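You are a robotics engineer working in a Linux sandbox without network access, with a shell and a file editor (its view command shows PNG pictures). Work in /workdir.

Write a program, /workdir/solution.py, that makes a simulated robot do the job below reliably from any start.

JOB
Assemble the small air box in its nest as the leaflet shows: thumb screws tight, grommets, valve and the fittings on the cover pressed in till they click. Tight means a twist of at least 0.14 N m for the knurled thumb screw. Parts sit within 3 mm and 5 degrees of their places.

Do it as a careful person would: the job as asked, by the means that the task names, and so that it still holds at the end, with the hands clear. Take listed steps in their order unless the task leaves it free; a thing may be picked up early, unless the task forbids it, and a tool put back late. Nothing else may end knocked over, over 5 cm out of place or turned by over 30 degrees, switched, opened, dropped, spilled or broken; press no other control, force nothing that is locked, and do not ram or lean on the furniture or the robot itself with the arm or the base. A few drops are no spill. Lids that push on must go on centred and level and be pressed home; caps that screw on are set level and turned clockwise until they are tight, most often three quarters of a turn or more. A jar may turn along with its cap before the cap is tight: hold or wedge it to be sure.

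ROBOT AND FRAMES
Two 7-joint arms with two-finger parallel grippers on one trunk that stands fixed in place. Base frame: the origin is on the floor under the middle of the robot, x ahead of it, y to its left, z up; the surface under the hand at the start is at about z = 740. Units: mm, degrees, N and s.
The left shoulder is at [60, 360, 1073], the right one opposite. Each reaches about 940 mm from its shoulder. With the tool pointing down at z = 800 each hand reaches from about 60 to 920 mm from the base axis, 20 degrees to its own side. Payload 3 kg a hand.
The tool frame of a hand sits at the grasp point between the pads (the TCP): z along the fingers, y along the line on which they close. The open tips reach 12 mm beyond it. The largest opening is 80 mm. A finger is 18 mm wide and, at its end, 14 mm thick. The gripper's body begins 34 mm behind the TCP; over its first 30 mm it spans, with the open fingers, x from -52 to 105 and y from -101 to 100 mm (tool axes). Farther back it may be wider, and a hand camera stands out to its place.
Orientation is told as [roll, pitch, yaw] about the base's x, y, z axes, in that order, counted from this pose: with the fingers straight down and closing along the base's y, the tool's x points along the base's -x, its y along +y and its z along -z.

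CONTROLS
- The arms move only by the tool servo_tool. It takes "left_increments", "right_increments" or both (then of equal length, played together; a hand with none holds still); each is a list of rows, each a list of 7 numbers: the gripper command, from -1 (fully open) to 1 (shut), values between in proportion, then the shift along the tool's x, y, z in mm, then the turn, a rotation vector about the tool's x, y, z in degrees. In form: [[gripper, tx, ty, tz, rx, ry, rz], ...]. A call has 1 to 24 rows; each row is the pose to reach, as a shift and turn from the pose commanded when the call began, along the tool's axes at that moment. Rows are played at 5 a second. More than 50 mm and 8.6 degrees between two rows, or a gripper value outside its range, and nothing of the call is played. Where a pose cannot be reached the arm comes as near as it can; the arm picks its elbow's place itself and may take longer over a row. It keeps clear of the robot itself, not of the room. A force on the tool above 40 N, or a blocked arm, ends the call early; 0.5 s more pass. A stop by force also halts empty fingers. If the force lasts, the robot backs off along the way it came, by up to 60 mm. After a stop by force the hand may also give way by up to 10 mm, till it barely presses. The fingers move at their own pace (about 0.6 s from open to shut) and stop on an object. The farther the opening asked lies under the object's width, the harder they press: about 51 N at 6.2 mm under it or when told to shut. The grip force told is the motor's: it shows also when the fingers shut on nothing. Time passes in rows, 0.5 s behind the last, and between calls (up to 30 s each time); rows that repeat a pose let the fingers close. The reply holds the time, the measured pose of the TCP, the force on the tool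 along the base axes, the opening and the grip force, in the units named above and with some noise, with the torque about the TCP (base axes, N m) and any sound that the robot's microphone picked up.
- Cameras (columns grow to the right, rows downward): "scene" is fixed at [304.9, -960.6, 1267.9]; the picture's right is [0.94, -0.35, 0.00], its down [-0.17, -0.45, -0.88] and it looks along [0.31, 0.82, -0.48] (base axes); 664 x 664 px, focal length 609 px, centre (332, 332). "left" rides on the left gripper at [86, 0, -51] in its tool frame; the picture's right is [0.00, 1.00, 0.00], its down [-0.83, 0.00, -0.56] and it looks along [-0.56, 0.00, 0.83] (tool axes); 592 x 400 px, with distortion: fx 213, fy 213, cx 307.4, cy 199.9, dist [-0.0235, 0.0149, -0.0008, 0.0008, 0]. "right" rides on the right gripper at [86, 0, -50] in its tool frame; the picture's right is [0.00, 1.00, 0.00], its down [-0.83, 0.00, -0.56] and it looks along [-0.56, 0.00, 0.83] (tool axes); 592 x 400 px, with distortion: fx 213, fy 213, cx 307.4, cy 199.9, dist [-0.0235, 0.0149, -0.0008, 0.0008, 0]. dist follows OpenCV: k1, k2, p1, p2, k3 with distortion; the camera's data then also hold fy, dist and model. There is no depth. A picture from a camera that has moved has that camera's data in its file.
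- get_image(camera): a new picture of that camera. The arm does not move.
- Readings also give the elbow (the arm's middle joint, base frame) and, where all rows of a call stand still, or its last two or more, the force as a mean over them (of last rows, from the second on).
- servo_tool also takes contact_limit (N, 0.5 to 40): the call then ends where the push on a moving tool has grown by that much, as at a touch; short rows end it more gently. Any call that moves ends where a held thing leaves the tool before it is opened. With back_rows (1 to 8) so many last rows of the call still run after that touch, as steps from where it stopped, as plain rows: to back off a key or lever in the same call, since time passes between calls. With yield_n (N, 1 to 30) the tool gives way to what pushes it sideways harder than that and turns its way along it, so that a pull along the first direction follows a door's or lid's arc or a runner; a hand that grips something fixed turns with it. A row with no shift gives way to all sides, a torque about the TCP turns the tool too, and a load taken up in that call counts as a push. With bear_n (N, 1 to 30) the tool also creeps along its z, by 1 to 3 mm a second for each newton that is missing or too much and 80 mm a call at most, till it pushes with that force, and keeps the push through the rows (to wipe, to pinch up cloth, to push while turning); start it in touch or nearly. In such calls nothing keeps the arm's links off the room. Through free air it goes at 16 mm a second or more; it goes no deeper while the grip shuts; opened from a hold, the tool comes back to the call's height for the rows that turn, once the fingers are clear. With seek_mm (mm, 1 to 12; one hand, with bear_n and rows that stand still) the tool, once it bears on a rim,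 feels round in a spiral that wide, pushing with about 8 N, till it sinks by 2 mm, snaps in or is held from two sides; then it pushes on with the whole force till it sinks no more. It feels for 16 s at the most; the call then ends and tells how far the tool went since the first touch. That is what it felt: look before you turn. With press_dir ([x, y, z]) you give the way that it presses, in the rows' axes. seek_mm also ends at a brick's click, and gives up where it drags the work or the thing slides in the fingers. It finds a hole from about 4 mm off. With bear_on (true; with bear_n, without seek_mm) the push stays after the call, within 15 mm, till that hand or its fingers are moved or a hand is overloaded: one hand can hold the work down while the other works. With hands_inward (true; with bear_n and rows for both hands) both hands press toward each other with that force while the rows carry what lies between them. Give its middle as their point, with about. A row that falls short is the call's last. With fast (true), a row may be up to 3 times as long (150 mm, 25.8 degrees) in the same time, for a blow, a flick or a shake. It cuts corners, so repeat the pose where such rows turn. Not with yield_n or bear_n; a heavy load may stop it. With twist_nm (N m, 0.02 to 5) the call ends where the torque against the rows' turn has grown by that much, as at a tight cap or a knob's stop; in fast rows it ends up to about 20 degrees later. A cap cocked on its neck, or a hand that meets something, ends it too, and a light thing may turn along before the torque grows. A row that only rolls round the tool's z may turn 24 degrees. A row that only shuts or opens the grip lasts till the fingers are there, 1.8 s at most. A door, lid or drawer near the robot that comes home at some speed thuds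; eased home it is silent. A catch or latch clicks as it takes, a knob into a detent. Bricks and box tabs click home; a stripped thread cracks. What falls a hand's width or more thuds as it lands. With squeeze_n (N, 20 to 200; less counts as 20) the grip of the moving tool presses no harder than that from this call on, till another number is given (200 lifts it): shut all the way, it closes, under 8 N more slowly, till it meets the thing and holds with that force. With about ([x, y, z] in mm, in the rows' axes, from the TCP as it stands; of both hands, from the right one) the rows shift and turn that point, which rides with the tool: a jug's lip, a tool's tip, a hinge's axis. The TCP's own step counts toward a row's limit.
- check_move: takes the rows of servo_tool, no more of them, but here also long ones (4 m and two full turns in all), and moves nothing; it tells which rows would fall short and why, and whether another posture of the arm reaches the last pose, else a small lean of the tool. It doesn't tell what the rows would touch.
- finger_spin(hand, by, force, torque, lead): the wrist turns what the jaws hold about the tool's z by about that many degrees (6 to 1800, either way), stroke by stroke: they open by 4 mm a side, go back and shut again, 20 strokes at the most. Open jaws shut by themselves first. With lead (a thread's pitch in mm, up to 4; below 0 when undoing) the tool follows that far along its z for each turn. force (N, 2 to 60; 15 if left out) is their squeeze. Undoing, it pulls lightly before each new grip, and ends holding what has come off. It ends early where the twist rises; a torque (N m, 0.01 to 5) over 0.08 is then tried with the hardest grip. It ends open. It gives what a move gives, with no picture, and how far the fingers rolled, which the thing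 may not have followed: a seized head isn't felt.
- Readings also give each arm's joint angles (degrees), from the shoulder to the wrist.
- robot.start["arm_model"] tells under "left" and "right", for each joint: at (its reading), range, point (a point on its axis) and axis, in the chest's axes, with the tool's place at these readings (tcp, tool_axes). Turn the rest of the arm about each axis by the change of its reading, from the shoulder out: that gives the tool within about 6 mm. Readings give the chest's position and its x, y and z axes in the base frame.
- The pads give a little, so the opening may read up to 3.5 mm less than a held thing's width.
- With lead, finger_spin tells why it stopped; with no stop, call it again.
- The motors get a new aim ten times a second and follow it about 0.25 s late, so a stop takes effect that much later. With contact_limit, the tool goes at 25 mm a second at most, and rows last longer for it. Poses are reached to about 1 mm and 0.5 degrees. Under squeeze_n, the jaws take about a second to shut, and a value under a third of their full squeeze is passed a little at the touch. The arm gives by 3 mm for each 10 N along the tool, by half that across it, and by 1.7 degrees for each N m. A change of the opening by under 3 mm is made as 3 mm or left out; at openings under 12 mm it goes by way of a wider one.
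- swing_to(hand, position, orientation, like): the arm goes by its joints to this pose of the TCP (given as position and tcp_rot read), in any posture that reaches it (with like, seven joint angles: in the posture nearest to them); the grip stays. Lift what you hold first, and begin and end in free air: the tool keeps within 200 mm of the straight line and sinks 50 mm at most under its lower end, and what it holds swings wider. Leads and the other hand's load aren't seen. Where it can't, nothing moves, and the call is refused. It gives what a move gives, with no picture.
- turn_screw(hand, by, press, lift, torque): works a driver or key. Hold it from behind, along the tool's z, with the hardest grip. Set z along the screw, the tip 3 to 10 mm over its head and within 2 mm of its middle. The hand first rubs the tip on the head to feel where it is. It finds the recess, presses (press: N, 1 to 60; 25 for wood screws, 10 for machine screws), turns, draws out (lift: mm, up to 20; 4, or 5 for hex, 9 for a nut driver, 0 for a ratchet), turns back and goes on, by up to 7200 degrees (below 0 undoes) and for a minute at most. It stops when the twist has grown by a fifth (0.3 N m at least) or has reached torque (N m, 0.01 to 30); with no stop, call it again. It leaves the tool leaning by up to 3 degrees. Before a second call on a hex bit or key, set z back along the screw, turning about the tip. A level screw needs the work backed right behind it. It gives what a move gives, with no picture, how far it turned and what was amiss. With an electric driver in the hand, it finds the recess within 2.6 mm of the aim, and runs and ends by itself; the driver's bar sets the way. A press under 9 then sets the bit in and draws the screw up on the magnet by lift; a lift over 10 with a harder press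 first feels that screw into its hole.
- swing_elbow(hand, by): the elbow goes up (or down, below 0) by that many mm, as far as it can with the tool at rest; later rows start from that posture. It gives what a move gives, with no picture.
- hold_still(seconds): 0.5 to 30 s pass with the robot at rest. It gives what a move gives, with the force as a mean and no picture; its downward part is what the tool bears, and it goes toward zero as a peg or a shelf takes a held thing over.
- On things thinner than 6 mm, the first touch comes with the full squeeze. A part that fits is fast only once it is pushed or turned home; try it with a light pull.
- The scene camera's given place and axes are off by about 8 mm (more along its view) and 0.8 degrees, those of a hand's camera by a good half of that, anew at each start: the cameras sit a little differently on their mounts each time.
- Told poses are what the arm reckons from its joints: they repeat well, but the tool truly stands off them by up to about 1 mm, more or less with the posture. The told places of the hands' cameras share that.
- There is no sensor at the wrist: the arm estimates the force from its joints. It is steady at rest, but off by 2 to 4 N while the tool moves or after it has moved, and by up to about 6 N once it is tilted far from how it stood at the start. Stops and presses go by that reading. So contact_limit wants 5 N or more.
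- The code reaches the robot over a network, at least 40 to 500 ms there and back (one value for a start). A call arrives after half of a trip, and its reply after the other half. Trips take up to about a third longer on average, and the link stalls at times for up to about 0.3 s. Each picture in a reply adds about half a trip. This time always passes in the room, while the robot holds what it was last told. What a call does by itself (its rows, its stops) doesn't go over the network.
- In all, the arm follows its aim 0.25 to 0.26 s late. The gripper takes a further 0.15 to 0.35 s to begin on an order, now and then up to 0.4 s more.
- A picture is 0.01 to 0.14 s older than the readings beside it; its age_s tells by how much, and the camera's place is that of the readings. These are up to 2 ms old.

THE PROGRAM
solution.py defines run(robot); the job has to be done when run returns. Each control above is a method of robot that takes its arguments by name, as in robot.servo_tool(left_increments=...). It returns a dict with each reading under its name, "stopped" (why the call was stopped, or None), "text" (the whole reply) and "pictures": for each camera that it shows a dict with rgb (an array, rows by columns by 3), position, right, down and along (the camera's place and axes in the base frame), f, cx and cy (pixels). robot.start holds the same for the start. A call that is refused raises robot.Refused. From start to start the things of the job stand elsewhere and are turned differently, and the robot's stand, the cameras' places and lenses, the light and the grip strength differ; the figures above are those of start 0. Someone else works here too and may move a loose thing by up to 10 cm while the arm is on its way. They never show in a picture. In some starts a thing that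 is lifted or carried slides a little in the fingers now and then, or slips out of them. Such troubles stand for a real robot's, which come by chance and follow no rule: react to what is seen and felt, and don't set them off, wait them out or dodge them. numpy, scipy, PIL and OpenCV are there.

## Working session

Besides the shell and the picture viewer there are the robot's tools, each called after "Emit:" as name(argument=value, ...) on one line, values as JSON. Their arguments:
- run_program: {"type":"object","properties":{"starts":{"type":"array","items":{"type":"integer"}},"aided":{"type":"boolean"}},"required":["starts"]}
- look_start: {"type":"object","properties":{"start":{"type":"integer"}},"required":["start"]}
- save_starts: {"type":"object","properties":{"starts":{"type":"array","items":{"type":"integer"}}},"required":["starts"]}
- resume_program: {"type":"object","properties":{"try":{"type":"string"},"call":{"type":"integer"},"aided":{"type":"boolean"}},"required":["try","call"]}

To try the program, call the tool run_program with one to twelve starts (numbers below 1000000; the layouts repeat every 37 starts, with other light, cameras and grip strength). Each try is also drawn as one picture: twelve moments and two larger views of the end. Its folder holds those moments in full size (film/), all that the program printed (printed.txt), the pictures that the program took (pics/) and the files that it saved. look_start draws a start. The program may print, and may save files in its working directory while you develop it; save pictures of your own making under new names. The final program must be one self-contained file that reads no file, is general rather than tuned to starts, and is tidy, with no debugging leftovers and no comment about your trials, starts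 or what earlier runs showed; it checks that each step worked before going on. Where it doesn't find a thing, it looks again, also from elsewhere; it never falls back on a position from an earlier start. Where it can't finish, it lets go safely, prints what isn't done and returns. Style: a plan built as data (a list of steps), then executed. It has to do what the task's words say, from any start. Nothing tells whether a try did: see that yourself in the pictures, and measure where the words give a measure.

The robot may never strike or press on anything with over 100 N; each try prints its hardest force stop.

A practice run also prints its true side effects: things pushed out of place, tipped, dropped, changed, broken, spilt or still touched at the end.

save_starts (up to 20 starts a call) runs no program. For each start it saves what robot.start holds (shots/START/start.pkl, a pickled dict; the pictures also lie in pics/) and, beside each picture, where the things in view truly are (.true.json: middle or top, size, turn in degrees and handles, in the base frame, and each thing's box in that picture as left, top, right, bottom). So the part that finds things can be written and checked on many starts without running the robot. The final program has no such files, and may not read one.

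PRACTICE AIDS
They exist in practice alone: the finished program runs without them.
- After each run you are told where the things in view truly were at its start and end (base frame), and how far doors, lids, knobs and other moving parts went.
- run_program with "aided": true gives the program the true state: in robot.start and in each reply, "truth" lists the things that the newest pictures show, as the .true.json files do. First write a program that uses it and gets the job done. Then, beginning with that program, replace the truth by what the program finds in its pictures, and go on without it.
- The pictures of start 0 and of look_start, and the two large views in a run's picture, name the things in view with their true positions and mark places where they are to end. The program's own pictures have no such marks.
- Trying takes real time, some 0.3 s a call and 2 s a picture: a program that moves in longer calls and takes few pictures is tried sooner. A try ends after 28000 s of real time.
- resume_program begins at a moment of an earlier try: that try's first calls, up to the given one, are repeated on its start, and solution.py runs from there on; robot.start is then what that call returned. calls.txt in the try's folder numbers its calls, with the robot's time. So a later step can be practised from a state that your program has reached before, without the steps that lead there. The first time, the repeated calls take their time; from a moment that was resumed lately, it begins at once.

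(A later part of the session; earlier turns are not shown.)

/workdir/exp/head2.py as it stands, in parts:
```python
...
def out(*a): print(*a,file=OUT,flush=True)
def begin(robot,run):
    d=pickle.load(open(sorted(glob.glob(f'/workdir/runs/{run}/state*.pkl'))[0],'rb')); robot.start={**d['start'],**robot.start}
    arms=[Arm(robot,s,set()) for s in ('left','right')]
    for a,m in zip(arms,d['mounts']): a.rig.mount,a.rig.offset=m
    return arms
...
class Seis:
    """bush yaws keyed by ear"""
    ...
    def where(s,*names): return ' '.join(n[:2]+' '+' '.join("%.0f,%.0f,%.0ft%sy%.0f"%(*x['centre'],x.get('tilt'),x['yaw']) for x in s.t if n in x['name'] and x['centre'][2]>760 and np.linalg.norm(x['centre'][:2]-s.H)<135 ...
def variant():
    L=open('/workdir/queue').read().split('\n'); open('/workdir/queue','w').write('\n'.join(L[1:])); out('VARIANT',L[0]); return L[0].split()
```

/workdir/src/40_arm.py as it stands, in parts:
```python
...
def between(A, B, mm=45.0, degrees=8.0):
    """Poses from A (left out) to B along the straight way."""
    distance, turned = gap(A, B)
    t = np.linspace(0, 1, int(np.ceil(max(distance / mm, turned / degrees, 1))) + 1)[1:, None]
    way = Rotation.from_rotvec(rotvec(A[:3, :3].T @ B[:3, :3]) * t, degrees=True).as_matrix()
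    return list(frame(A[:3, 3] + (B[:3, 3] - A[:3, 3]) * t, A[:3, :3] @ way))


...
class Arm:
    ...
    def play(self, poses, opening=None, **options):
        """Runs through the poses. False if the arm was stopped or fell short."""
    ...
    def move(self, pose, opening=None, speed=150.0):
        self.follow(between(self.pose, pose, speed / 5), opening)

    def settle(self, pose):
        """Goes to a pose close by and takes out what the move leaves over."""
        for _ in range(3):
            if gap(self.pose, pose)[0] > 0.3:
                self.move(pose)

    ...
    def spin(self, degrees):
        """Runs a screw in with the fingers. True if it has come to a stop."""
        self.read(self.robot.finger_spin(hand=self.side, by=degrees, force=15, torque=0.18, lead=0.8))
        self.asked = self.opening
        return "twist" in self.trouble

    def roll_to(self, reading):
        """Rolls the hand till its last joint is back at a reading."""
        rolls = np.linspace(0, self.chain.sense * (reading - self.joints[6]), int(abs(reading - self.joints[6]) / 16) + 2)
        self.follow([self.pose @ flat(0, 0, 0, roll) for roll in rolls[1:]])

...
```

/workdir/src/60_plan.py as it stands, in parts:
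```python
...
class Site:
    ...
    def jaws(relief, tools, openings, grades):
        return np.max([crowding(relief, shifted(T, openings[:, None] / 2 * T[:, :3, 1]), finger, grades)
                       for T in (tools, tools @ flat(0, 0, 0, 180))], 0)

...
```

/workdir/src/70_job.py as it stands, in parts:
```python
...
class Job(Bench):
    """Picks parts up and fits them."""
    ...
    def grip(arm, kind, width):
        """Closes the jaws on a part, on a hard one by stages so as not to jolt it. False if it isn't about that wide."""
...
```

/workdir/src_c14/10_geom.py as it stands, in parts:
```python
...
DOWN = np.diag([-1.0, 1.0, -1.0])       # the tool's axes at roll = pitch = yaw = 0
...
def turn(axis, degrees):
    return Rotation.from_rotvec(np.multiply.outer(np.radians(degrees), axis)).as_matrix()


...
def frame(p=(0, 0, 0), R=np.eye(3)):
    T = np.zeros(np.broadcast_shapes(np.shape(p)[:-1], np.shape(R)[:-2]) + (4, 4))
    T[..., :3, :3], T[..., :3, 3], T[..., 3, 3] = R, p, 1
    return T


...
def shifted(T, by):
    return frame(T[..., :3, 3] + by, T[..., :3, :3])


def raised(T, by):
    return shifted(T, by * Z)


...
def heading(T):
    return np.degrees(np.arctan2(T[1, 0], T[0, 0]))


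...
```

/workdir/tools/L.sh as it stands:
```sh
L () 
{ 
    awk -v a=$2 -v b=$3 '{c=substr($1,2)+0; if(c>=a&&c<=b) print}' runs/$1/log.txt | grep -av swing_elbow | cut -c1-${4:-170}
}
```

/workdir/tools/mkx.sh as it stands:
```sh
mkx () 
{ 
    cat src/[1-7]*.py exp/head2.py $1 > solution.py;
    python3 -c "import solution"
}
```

```bash
cd /workdir; cat runs/06[3-8]*/out.txt | cut -c1-200
```

```text
VARIANT -2 1
[ 0.  -0.5 -2.1] sc 637,30,828t2y149 REL [0 0 0] sc 637,29,824t0y150 co 560,99,832t0y-90
   grip [ 0.4  1.2 -5.3] [-1.3 -2.7  1.3] [1 0 0] sc 637,30,824t0y150 co 560,100,832t0y-90
   spin [0 0 0] sc 637,30,824t0y40 co 560,100,832t0y-90
VARIANT -1.2 2
[-0.4 -0.5 -1.8] sc 637,29,828t2y150 REL [0 0 0] sc 637,29,824t0y149 co 560,99,832t0y-90
   grip [ 0.6 -0.3 -5.7] [-0.8 -1.7  0.2] [0 0 0] sc 637,29,824t0y149 co 560,99,832t0y-90
   spin [0 0 0] sc 637,29,824t0y39 co 560,100,832t0y-90
VARIANT -0.5 3
[ 0.  -0.3 -0.5] sc 637,29,829t2y149 REL [0 0 0] sc 637,29,824t0y149 co 560,99,832t0y-90
   grip [ 1.1 -0.1 -5.6] [-1.7 -1.1  0.1] [1 0 0] sc 637,29,824t0y149 co 560,99,832t0y-90
   spin [0 0 0] sc 637,30,824t0y39 co 560,100,832t0y-90
VARIANT 0.5 4
[ 0.2 -0.2  0.5] sc 637,30,830t2y149 REL [0 0 0] sc 637,29,824t0y150 co 561,99,832t0y-90
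   grip [-0.4  0.7 -5.9] [-0.9 -1.2 -0.5] [1 0 0] sc 637,30,824t0y150 co 560,101,832t0y-90
   spin [0 0 0] sc 637,30,824t0y40 co 560,100,832t0y-90
VARIANT 1.5 5
[-0.3 -0.3  1.2] sc 637,29,831t2y149 REL [0 0 0] sc 637,29,824t0y151 co 560,99,832t0y-90
   grip [-1.  -1.1 -5.3] [-1.1 -1.5  0.4] [0 0 0] sc 637,29,824t0y151 co 560,99,832t0y-90
   spin [1 0 0] sc 637,30,824t0y41 co 560,100,832t0y-90
VARIANT 2.2 6
[-0.4 -0.4  1.6] sc 637,29,831t2y149 REL [0 0 0] sc 637,29,824t0y150 co 560,99,832t0y-90
   grip [ 1.3  1.1 -5.5] [ 3.4 -1.9  1.6] [4 82 ?] JOLT pop, pop pop, thud sc 637,30,824t0y152 co 560,102,832t0y-91
   spin [? ? ?] snap, thud, thud sc 637,30,824t0y151 co 560,101,832t0y-91
```

```bash
cd /workdir; cat > exp/j8.py <<'E'
def run(robot):
    V=variant(); A,R=begin(robot,'054_start165'); A.asked=0; S=Seis(robot,(560,100)); top=A.pose
    A.settle(raised(top,3)); A.jaws(35); out('REL',S(),S.where('screw','cover'))
    head=frame((*(top[:2,3]+(0,0.3)),846),turn(Z,heading(top@frame(R=DOWN)))@DOWN); out('y axis',head[:3,1]); A.settle(head); A.jaws(32)
    Job.grip(A,'screw',21.3); out('grip',A.force,S(),S.where('screw','cover'))
    if V[0]=='fast':
        roll=A.joints[6]; A.spin(400); A.jaws(32); A.roll_to(roll); head=raised(head,-0.8); A.settle(head); Job.grip(A,'screw',21.3); out('spun',A.force,S(),S.where('screw','cover'))
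    for d in (1.2,2,2.8):
        for e in (45,225,135,315):
            T=shifted(head,d*turn(Z,e)@X); A.play(between(A.pose,T,0.6)+[T]*2); out('push',d,e,(A.pose-head)[:3,3],A.force,S(),S.where('screw','cover'),A.trouble[:30])
            if S.pop: return
    A.move(head)
    for d in (0.7,-0.7,1.4,-1.4,2,-2,2.6,-2.6):
        A.jaws(32); A.settle(shifted(head,d*head[:3,1])); Job.grip(A,'screw',21.3); out('regrip',d,(A.pose-head)[:3,3],A.force,S(),S.where('screw','cover'))
        if S.pop: return
E
. tools/mkx.sh; mkx exp/j8.py; printf -- 'fast\nloose\n' > queue
```

```text
(no output)
```

Emit:
resume_program(try="054_start165", call=855, aided=true)

```text
start 165: the program ran to its end; ended at 1491 s after 112 calls; force stops 0; side effects: ab screw is still touched; picture: runs/069_start165/film.png
truly, at the start (base frame, mm): water baffle middle [697.0, -132.0, 753.0], turned 0.0 degrees; support grid middle [775.0, 429.0, 744.0], turned 3.0 degrees; small filter element middle [441.0, 437.0, 758.0], turned 126.0 degrees; small air box cover middle [439.0, -253.0, 769.0], turned -166.0 degrees; brass bush middle [547.0, 276.0, 752.0], turned -63.0 degrees; brass bush middle [867.0, -189.0, 752.0], turned 30.0 degrees; brass bush middle [496.0, -83.0, 752.0], turned 158.0 degrees; flow straightener middle [786.0, -343.0, 753.0], turned 6.0 degrees; mounting grommet middle [672.0, 423.0, 749.0], turned -46.0 degrees; mounting grommet middle [494.0, 273.0, 749.0], turned -73.0 degrees; mounting grommet middle [823.0, -147.0, 749.0], turned -60.0 degrees; knurled thumb screw middle [657.0, 269.0, 748.0], turned 128.0 degrees; knurled thumb screw middle [748.0, 124.0, 765.0], turned -90.0 degrees; knurled thumb screw middle [748.0, 76.0,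 765.0], turned -90.0 degrees; knurled thumb screw middle [658.0, 328.0, 748.0], turned 92.0 degrees; drain valve middle [720.0, 356.0, 749.0], turned 14.0 degrees
truly, at the end (base frame, mm): small air box cover middle [559.0, 101.0, 832.0], turned -90.0 degrees; brass bush middle [526.0, -18.0, 771.0], turned -94.0 degrees; brass bush middle [594.0, -17.0, 771.0], turned 92.0 degrees; brass bush middle [525.0, 218.0, 771.0], turned 24.0 degrees; flow straightener middle [786.0, -343.0, 753.0], turned 6.0 degrees; mounting grommet middle [526.0, 218.0, 766.0], turned -137.0 degrees; mounting grommet middle [593.0, -18.0, 766.0], turned 100.0 degrees; mounting grommet middle [525.0, -18.0, 766.0], turned -31.0 degrees; knurled thumb screw middle [657.0, 269.0, 748.0], turned 128.0 degrees; knurled thumb screw middle [636.0, 30.0, 823.0], turned 105.0 degrees; knurled thumb screw middle [748.0, 76.0, 765.0], turned -90.0 degrees; knurled thumb screw middle [658.0, 328.0, 748.0], turned 92.0 degrees; blanking bung middle [700.0, -332.0, 750.0], turned 153.0 degrees; air temperature sensor middle [736.0, -98.0, 755.0], turned -90.0 degrees; breather elbow middle [597.0, -110.0, 748.0], turned -80.0 degrees; outlet dust cap middle [725.0, -250.0, 767.0], turned -92.0 degrees
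```

Emit:
resume_program(try="054_start165", call=855, aided=true)

```text
start 165: the program ran to its end; ended at 1450 s after 101 calls; force stops 0; side effects: ab screw is still touched; picture: runs/070_start165/film.png
truly, at the start (base frame, mm): water baffle middle [697.0, -132.0, 753.0], turned 0.0 degrees; support grid middle [775.0, 429.0, 744.0], turned 3.0 degrees; small filter element middle [441.0, 437.0, 758.0], turned 126.0 degrees; small air box cover middle [439.0, -253.0, 769.0], turned -166.0 degrees; brass bush middle [547.0, 276.0, 752.0], turned -63.0 degrees; brass bush middle [867.0, -189.0, 752.0], turned 30.0 degrees; brass bush middle [496.0, -83.0, 752.0], turned 158.0 degrees; flow straightener middle [786.0, -343.0, 753.0], turned 6.0 degrees; mounting grommet middle [672.0, 423.0, 749.0], turned -46.0 degrees; mounting grommet middle [494.0, 273.0, 749.0], turned -73.0 degrees; mounting grommet middle [823.0, -147.0, 749.0], turned -60.0 degrees; knurled thumb screw middle [657.0, 269.0, 748.0], turned 128.0 degrees; knurled thumb screw middle [748.0, 124.0, 765.0], turned -90.0 degrees; knurled thumb screw middle [748.0, 76.0, 765.0], turned -90.0 degrees; knurled thumb screw middle [658.0, 328.0, 748.0], turned 92.0 degrees; drain valve middle [720.0, 356.0, 749.0], turned 14.0 degrees
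truly, at the end (base frame, mm): small air box cover middle [559.0, 100.0, 832.0], turned -90.0 degrees; brass bush middle [525.0, -18.0, 771.0], turned -94.0 degrees; brass bush middle [593.0, -17.0, 771.0], turned 92.0 degrees; brass bush middle [525.0, 218.0, 771.0], turned 24.0 degrees; flow straightener middle [786.0, -343.0, 753.0], turned 6.0 degrees; mounting grommet middle [526.0, 218.0, 766.0], turned -137.0 degrees; mounting grommet middle [593.0, -18.0, 767.0], turned 100.0 degrees; mounting grommet middle [525.0, -18.0, 766.0], turned -31.0 degrees; knurled thumb screw middle [657.0, 269.0, 748.0], turned 128.0 degrees; knurled thumb screw middle [636.0, 30.0, 825.0], turned 149.0 degrees; knurled thumb screw middle [748.0, 76.0, 765.0], turned -90.0 degrees; knurled thumb screw middle [658.0, 328.0, 748.0], turned 92.0 degrees; blanking bung middle [700.0, -332.0, 750.0], turned 153.0 degrees; air temperature sensor middle [736.0, -98.0, 755.0], turned -90.0 degrees; breather elbow middle [597.0, -110.0, 748.0], turned -80.0 degrees; outlet dust cap middle [725.0, -250.0, 767.0], turned -92.0 degrees
```

```bash
cd /workdir; cat runs/069*/out.txt runs/070*/out.txt | cut -c1-200
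```

```text
VARIANT fast
REL [0 0 0] sc 637,29,824t0y149 co 561,99,832t0y-90
y axis [ 0.5 -0.9  0. ]
grip [ 0.9 -2.3  0.8] [1 0 0] sc 637,30,824t0y149 co 560,100,832t0y-90
spun [ 0.4 -2.5 -0.4] [1 0 0] sc 637,30,823t0y109 co 560,101,832t0y-90
push 1.2 45 [ 0.4  1.  -0.1] [-0.4 -3.3 -0.7] [1 0 1] sc 637,31,824t0y109 co 560,101,832t0y-90 
push 1.2 225 [-0.2 -0.6  0. ] [ 0.7 -2.3  0.6] [1 0 1] sc 636,29,824t0y108 co 560,100,832t0y-90 
push 1.2 135 [-0.7 -0.1  0.5] [ 2.2 -3.7  0.7] [0 0 0] sc 636,30,824t0y109 co 559,101,832t0y-90 
push 1.2 315 [ 0.  -0.4 -0.3] [ 0.2 -2.3  1. ] [0 0 0] sc 637,29,823t0y108 co 560,100,832t0y-90 
push 2 45 [ 0.9  0.3 -0.3] [-3.2 -4.1 -0.2] [1 0 1] sc 637,30,823t0y108 co 560,101,832t0y-90 
push 2 225 [-0.8 -0.3  0.6] [-0.5 -3.3  0.7] [1 0 1] sc 636,29,824t0y108 co 559,100,832t0y-90 
push 2 135 [-0.6  0.7  0.5] [ 2.6 -3.9 -0.2] [1 0 0] sc 636,30,824t0y108 co 559,101,832t0y-90 
push 2 315 [ 0.4 -0.5 -0.4] [-0.6 -0.7 -0.1] [1 0 0] sc 637,29,823t0y108 co 560,100,832t0y-90 
push 2.8 45 [ 0.9  0.4 -0.5] [-3.1 -4.1 -0.1] [1 0 1] sc 638,30,823t0y108 co 560,101,832t0y-90 
push 2.8 225 [-0.2 -0.6 -0.2] [ 0.6 -2.5 -0.1] [1 0 1] sc 636,29,823t0y108 co 560,100,832t0y-90 
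push 2.8 135 [-1.2  0.5  1.4] [ 4.  -6.5 -1.9] [1 0 0] sc 636,30,825t1y108 co 558,101,833t1y-90 
push 2.8 315 [ 0.2 -0.1 -0.4] [-1.3  0.3  0.2] [1 0 0] sc 637,30,823t0y108 co 560,101,832t0y-90 
regrip 0.7 [ 0.5 -0.5 -0.1] [ 0.4 -1.4  0.2] [0 0 0] sc 637,29,823t0y108 co 560,100,832t0y-90
regrip -0.7 [-0.2  0.2  0.4] [-0.7 -2.1  2. ] [1 0 0] sc 637,30,823t0y108 co 560,101,832t0y-90
regrip 1.4 [ 0.5 -0.5 -0.1] [-1.6  2.4  1. ] [0 0 0] sc 637,29,823t0y108 co 560,100,832t0y-90
regrip -1.4 [-0.9  0.3  0.9] [ 0.9 -5.8 -0.8] [0 0 1] sc 637,30,823t0y108 co 559,101,832t0y-90
regrip 2 [ 0.5 -0.8 -0.1] [-3.   0.9  0.6] [0 0 1] sc 637,29,823t0y107 co 561,100,832t0y-90
regrip -2 [-0.3  0.6  0.3] [ 0.5 -6.4  0.3] [0 0 1] sc 637,30,823t0y107 co 560,101,832t0y-90
regrip 2.6 [ 0.2 -0.7 -0.5] [-4.3  4.   1.9] [0 0 1] sc 637,29,823t0y106 co 560,100,832t0y-90
regrip -2.6 [-0.9  0.6 -0.1] [ 4.  -5.1 -0.2] [0 0 1] sc 636,30,823t0y105 co 559,101,832t0y-90
VARIANT loose
REL [0 0 0] sc 637,29,824t0y149 co 561,99,832t0y-90
y axis [ 0.5 -0.9  0. ]
grip [ 0.9 -2.4  0.9] [1 0 0] sc 637,30,824t0y149 co 560,100,832t0y-90
push 1.2 45 [0.6 0.3 0.8] [-1.5 -3.3  3.1] [0 0 0] sc 637,30,824t0y149 co 560,100,832t0y-90 
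push 1.2 225 [0.6 0.3 0.8] [ 0.8 -1.5  4.7] [0 0 0] sc 637,30,824t0y149 co 560,100,832t0y-90 
push 1.2 135 [0.  0.2 0.9] [ 3.6 -2.5  4.1] [0 0 0] sc 637,30,824t0y149 co 560,100,832t0y-90 
push 1.2 315 [0.2 0.1 0.8] [0.9 0.9 8.6] [0 0 0] sc 637,30,824t0y149 co 560,100,832t0y-90 
push 2 45 [0.4 0.  0.8] [-1.2 -1.7  8.8] [0 0 0] sc 637,30,824t0y149 co 560,100,832t0y-90 
push 2 225 [0.2 0.  0.8] [2.  0.1 9.9] [0 0 0] sc 637,30,824t0y150 co 560,100,832t0y-90 
push 2 135 [0.1 0.  0.8] [ 3.5 -1.9 10.9] [1 0 0] sc 637,30,824t0y150 co 560,100,832t0y-90 
push 2 315 [ 0.1 -0.1  0.7] [ 1.1  1.2 13.6] [0 0 0] sc 637,30,824t0y149 co 560,100,832t0y-90 
push 2.8 45 [ 0.5 -0.1  0.5] [-1.4 -0.3 13.9] [1 0 0] sc 637,30,824t0y149 co 560,100,832t0y-90 
push 2.8 225 [ 0.2 -0.1  0.5] [ 1.8  1.5 15. ] [0 0 0] sc 637,30,824t0y149 co 560,100,832t0y-90 
push 2.8 135 [ 0.  -0.1  0.5] [ 7.6 -4.3 12.5] [1 0 0] sc 637,30,824t0y149 co 560,100,832t0y-90 
push 2.8 315 [ 0.1 -0.1  0.4] [ 3.5  0.1 16.3] [0 0 0] sc 637,30,824t0y149 co 560,100,832t0y-90 
regrip 0.7 [ 0.4 -0.2 -0.6] [-0.8 -2.   0.6] [0 0 0] sc 637,29,824t0y149 co 560,100,832t0y-90
regrip -0.7 [-0.2  0.4  0.4] [-1.1 -1.5  0.9] [1 0 0] sc 637,30,824t0y149 co 560,100,832t0y-90
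regrip 1.4 [ 1.  -0.5  0. ] [-2.6  1.2  1.8] [0 0 0] sc 637,29,824t0y149 co 560,100,832t0y-90
regrip -1.4 [-0.2  0.5 -1. ] [ 0.  -1.6  1.8] [0 0 1] sc 637,30,824t0y149 co 560,101,832t0y-90
regrip 2 [ 1.3 -0.2  0.7] [-0.4 -1.   0.8] [0 0 0] sc 637,29,824t0y149 co 560,100,832t0y-90
regrip -2 [-0.4  0.5  0.8] [ 0.5 -3.1  1.3] [1 0 0] sc 637,30,824t0y149 co 560,100,832t0y-90
regrip 2.6 [ 0.8 -0.5  0.6] [-2.2  1.9  2.2] [1 0 1] sc 637,29,824t0y149 co 560,99,832t0y-90
regrip -2.6 [-0.5  0.6 -0.4] [ 4.1 -7.1  0.9] [0 0 1] sc 636,30,825t0y149 co 559,100,832t0y-90
```

```bash
cd /workdir; . tools/L.sh; L 051_start124 868 905 150 | sed 's/  */ /g' | cut -c1-140; sed -n 1,30p tools/pace.py; ls runs/051_start124 | head -20; sed -n '1,3p;48,56p' runs/051_start124/calls.txt | cut -c1-150
```

```text
[869 1352s] feel -0.8 z786.0 xy[0.1 0.5] 
[871 1353s] stopped: stopped in row 1 (right hand): the held thing left the tool; the commanded pose is now the measured one
[872 1356s] grip True w20.9/21.3 gf39.7
[874 1357s] load [-0.2 -0.5 0.2] [-0.1 0.6 -0. ] s0.64 w20.9 gf39.8
[874 1357s] insert
[876 1362s] steady
[879 1371s] feel 6.6 z842.2 xy[0.4 0.5] touch
[880 1373s] bear(25, 6){'bear_on': True} d[ 1. -1. -0.5] z841.7 F[-1.9 5. 24.8]
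[880 1373s] steadied ('left', 'd28y-120', array([-71.5, 1. , 101.7]))
[881 1373s] truth steady bu z771y-126 z771y-52 z771y-155 gr 766 766 766 sc 636,28,849t1 co 561,98,832 ho 
[882 1373s] load [0.2 0.2 0. ] [-0.2 1. 0. ] s0.57 w20.9 gf40.2
[882 1373s] sighted cover [ 1. -1.3 0.6] 0.1 s0.45 n1
[886 1377s] load [ 0.3 -0.1 -0.3] [ 0.5 -0.5 -0.1] s0.56 w20.9 gf39.4
[886 1377s] sighted cover [ 1.2 -0.6 0.9] -0.1 s0.44 n1
[890 1382s] feel 0.3 z859.7 xy[-0.2 -0.5] 
[894 1387s] feel -0.3 z849.5 xy[-0.5 0.1] 
[895 1387s] load [ 0.3 -0. 0. ] [0.1 0.6 0. ] s0.63 w20.9 gf39.6
[896 1387s] heard pop
[896 1387s] stopped: stopped in row 1 (left hand): the force on the tool passed its limit at 40 N (the readings are from after the stop); th
[897 1390s] released at [72.6 77.4 67. ] tilt 0.9
[898 1390s] truth insert bu z771y-52 z772y-69 z771y-160 gr 766 767 766 sc 637,31,824t0 co 560,101,832 ho 
[899 1390s] truth bu z771y-52 z772y-69 z771y-160 gr 766 767 766 sc 637,31,824t0 co 560,101,832 ho 
[900 1392s] STEP 2 press grommet try 1 cpu 5
[900 1392s] stance left False
[901 1392s] truth bu z771y-52 z772y-69 z771y-160 gr 766 767 766 sc 637,31,824t0 co 560,101,832 ho 
[902 1393s] STEP 4 press grommet try 1 cpu 5
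[902 1393s] stance left False
[903 1393s] truth bu z771y-52 z772y-69 z771y-160 gr 766 767 766 sc 637,31,824t0 co 560,101,832 ho 
[904 1394s] STEP 6 press grommet try 1 cpu 5
[904 1394s] stance left False
[905 1394s] truth bu z771y-52 z772y-69 z771y-160 gr 766 767 766 sc 637,31,824t0 co 560,101,832 ho 
import sys,glob,os,re
for d in sys.argv[1:]:
    d=glob.glob('/workdir/runs/'+d+'*')[0]; T={}
    for l in open(d+'/log.txt'):
        m=re.match(r'\[(\d+) (\d+)s\] STEP (\d+) (\w+) (\w*)',l)
        if m and int(m[3]) not in T and os.path.exists(f'{d}/state{m[3]}.pkl'): T[int(m[3])]=(int(m[2]),os.path.getmtime(f'{d}/state{m[3]}.pkl'),m[4][:5]+'-'+m[5][:4])
    v=sorted(T.items(),key=lambda kv:kv[1][0])
    print(d[-14:],' '.join(f'{n}:{a[2]} {b[0]-a[0]}s x{(b[1]-a[1])/max(b[0]-a[0],1):.1f};' for (n,a),(_,b) in zip(v,v[1:]) if b[0]-a[0]>20))
calls.txt
film.png
log.txt
looks.pkl
printed.txt
solution.py
state10.pkl
state12.pkl
state18.pkl
state2.pkl
state25.pkl
state26.pkl
state27.pkl
state28.pkl
state29.pkl
state30.pkl
state31.pkl
state32.pkl
state33.pkl
state34.pkl
1 2.0 s servo_tool
2 4.0 s servo_tool
3 4.1 s get_image
48 59.7 s get_image
49 60.8 s swing_elbow
50 61.7 s swing_elbow
51 64.4 s servo_tool
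52 64.6 s get_image
53 65.8 s swing_elbow
54 68.1 s servo_tool
55 68.4 s get_image
56 74.2 s servo_tool
```

```bash
cd /workdir; wc -l src/*.py; cat src/80_run.py
```

```text
    91 src/10_geom.py
   150 src/20_shape.py
   105 src/25_parts.py
    96 src/28_hand.py
   252 src/30_view.py
   206 src/40_arm.py
   325 src/50_find.py
   271 src/60_plan.py
   242 src/65_bench.py
   500 src/70_job.py
    76 src/80_run.py
  2314 total

# ------------------------------------------------------------------- the plan

@dataclass(frozen=True, eq=False)
class Step:
    action: object
    seat: Seat = None

    def __str__(self):
        return self.action.__name__.replace("_", " ") + (f" ({self.seat.kind})" if self.seat else "")


def steps(seats, *actions):
    return [Step(action, seat) for seat in seats for action in actions]


GROMMETS = [Seat("grommet", "housing", flat(*ear, 17), entry=7.8, let_go=3, push=30, rest=1.5) for ear in EARS]
BUSHES = [Seat("bush", "housing", flat(*ear, 18.5), entry=16.9, let_go=7) for ear in EARS]
BAFFLE = Seat("baffle", "housing", flat(-18, 0, 11), entry=22.3, let_go=2.5)
VALVE = Seat("valve", "housing", flat(*VALVE_BOSS, 12), entry=7.3, let_go=1, push=30, rest=5.1)
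GRID = Seat("grid", "housing", flat(0, 0, 33.7), entry=28.3, let_go=3)
FILTER = Seat("filter", "housing", flat(0, 0, 44), entry=18, let_go=3)
COVER = Seat("cover", "housing", flat(0, 0, 63.1), entry=4.5, let_go=2.2)
SCREWS = [Seat("screw", "cover", flat(*LUGS[k], -0.6), entry=10.6, let_go=5.5) for k in (0, 3, 1, 2)]
FITTINGS = [Seat("bung", "cover", flat(*BUNG_BOSS, 24), entry=7.5, let_go=2, push=30, rest=5.6),
            Seat("elbow", "cover", flat(*ELBOW_BOSS, 24, 180), entry=7.5, let_go=2, push=30, rest=5.6),
            Seat("sensor", "cover", flat(*SENSOR_BOSS, 25.1, -90), entry=6.6, let_go=2, push=30, rest=4.5),
            Seat("straightener", "cover", flat(*TUBE, 43.9), entry=13.7, let_go=2, push=8),
            Seat("cap", "cover", flat(*TUBE, 48.1), entry=9.5, let_go=2, push=30, rest=1.3)]

PLAN = [
    Step(Job.survey),
    *steps(GROMMETS, Job.fit_part, Job.press),
    *steps(BUSHES, Job.fit_part),
    *steps([BAFFLE], Job.fit_part),
    *steps(BUSHES, Job.inspect),
    *steps([VALVE], Job.fit_part, Job.press),
    *steps(BUSHES, Job.inspect),
    *steps([GRID, FILTER, COVER], Job.fit_part),
    *steps(SCREWS, Job.locate_base, Job.fit_part, Job.start_screw),
    *steps(SCREWS, Job.tighten),
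    *steps(FITTINGS, Job.fit_part, Job.press),
    *steps(BUSHES, Job.inspect),
    Step(Job.hands_clear),
]
ATTEMPTS = 10


def attempt(job, step):
    """Carries out a step, or else recovers from the setback. After a pop, all that was pressed in is pressed again."""
    troubles = (Setback, job.arms[0].robot.Refused)
    try:
        step.action(job, *[step.seat] * bool(step.seat))
        job.done.add(step)
    except troubles as setback:
        print(f"{step}: {setback}")
        job.tries[step] += ATTEMPTS if isinstance(setback, DeadEnd) else 1
        with contextlib.suppress(*troubles):
            job.recover()
            if job.tries[step] in (3, 6) and step.action is Job.fit_part:
                job.review()
    if "pop" in job.heard and job.faults["pop"] < ATTEMPTS:
        job.heard.clear()
        job.faults["pop"] += 1
        job.done -= {other for other in job.done if other.action is Job.press}


def run(robot):
    job = Job(robot, Counter(step.seat.kind for step in PLAN if step.action is Job.fit_part))
    while (to_do := [step for step in PLAN if step not in job.done]) and job.tries[to_do[0]] < ATTEMPTS:
        attempt(job, to_do[0])
    if to_do:
        attempt(job, PLAN[-1])
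        print("Not done:", ", ".join(str(step) for step in PLAN if step not in job.done))
    else:
        print("The air box is assembled.")
```

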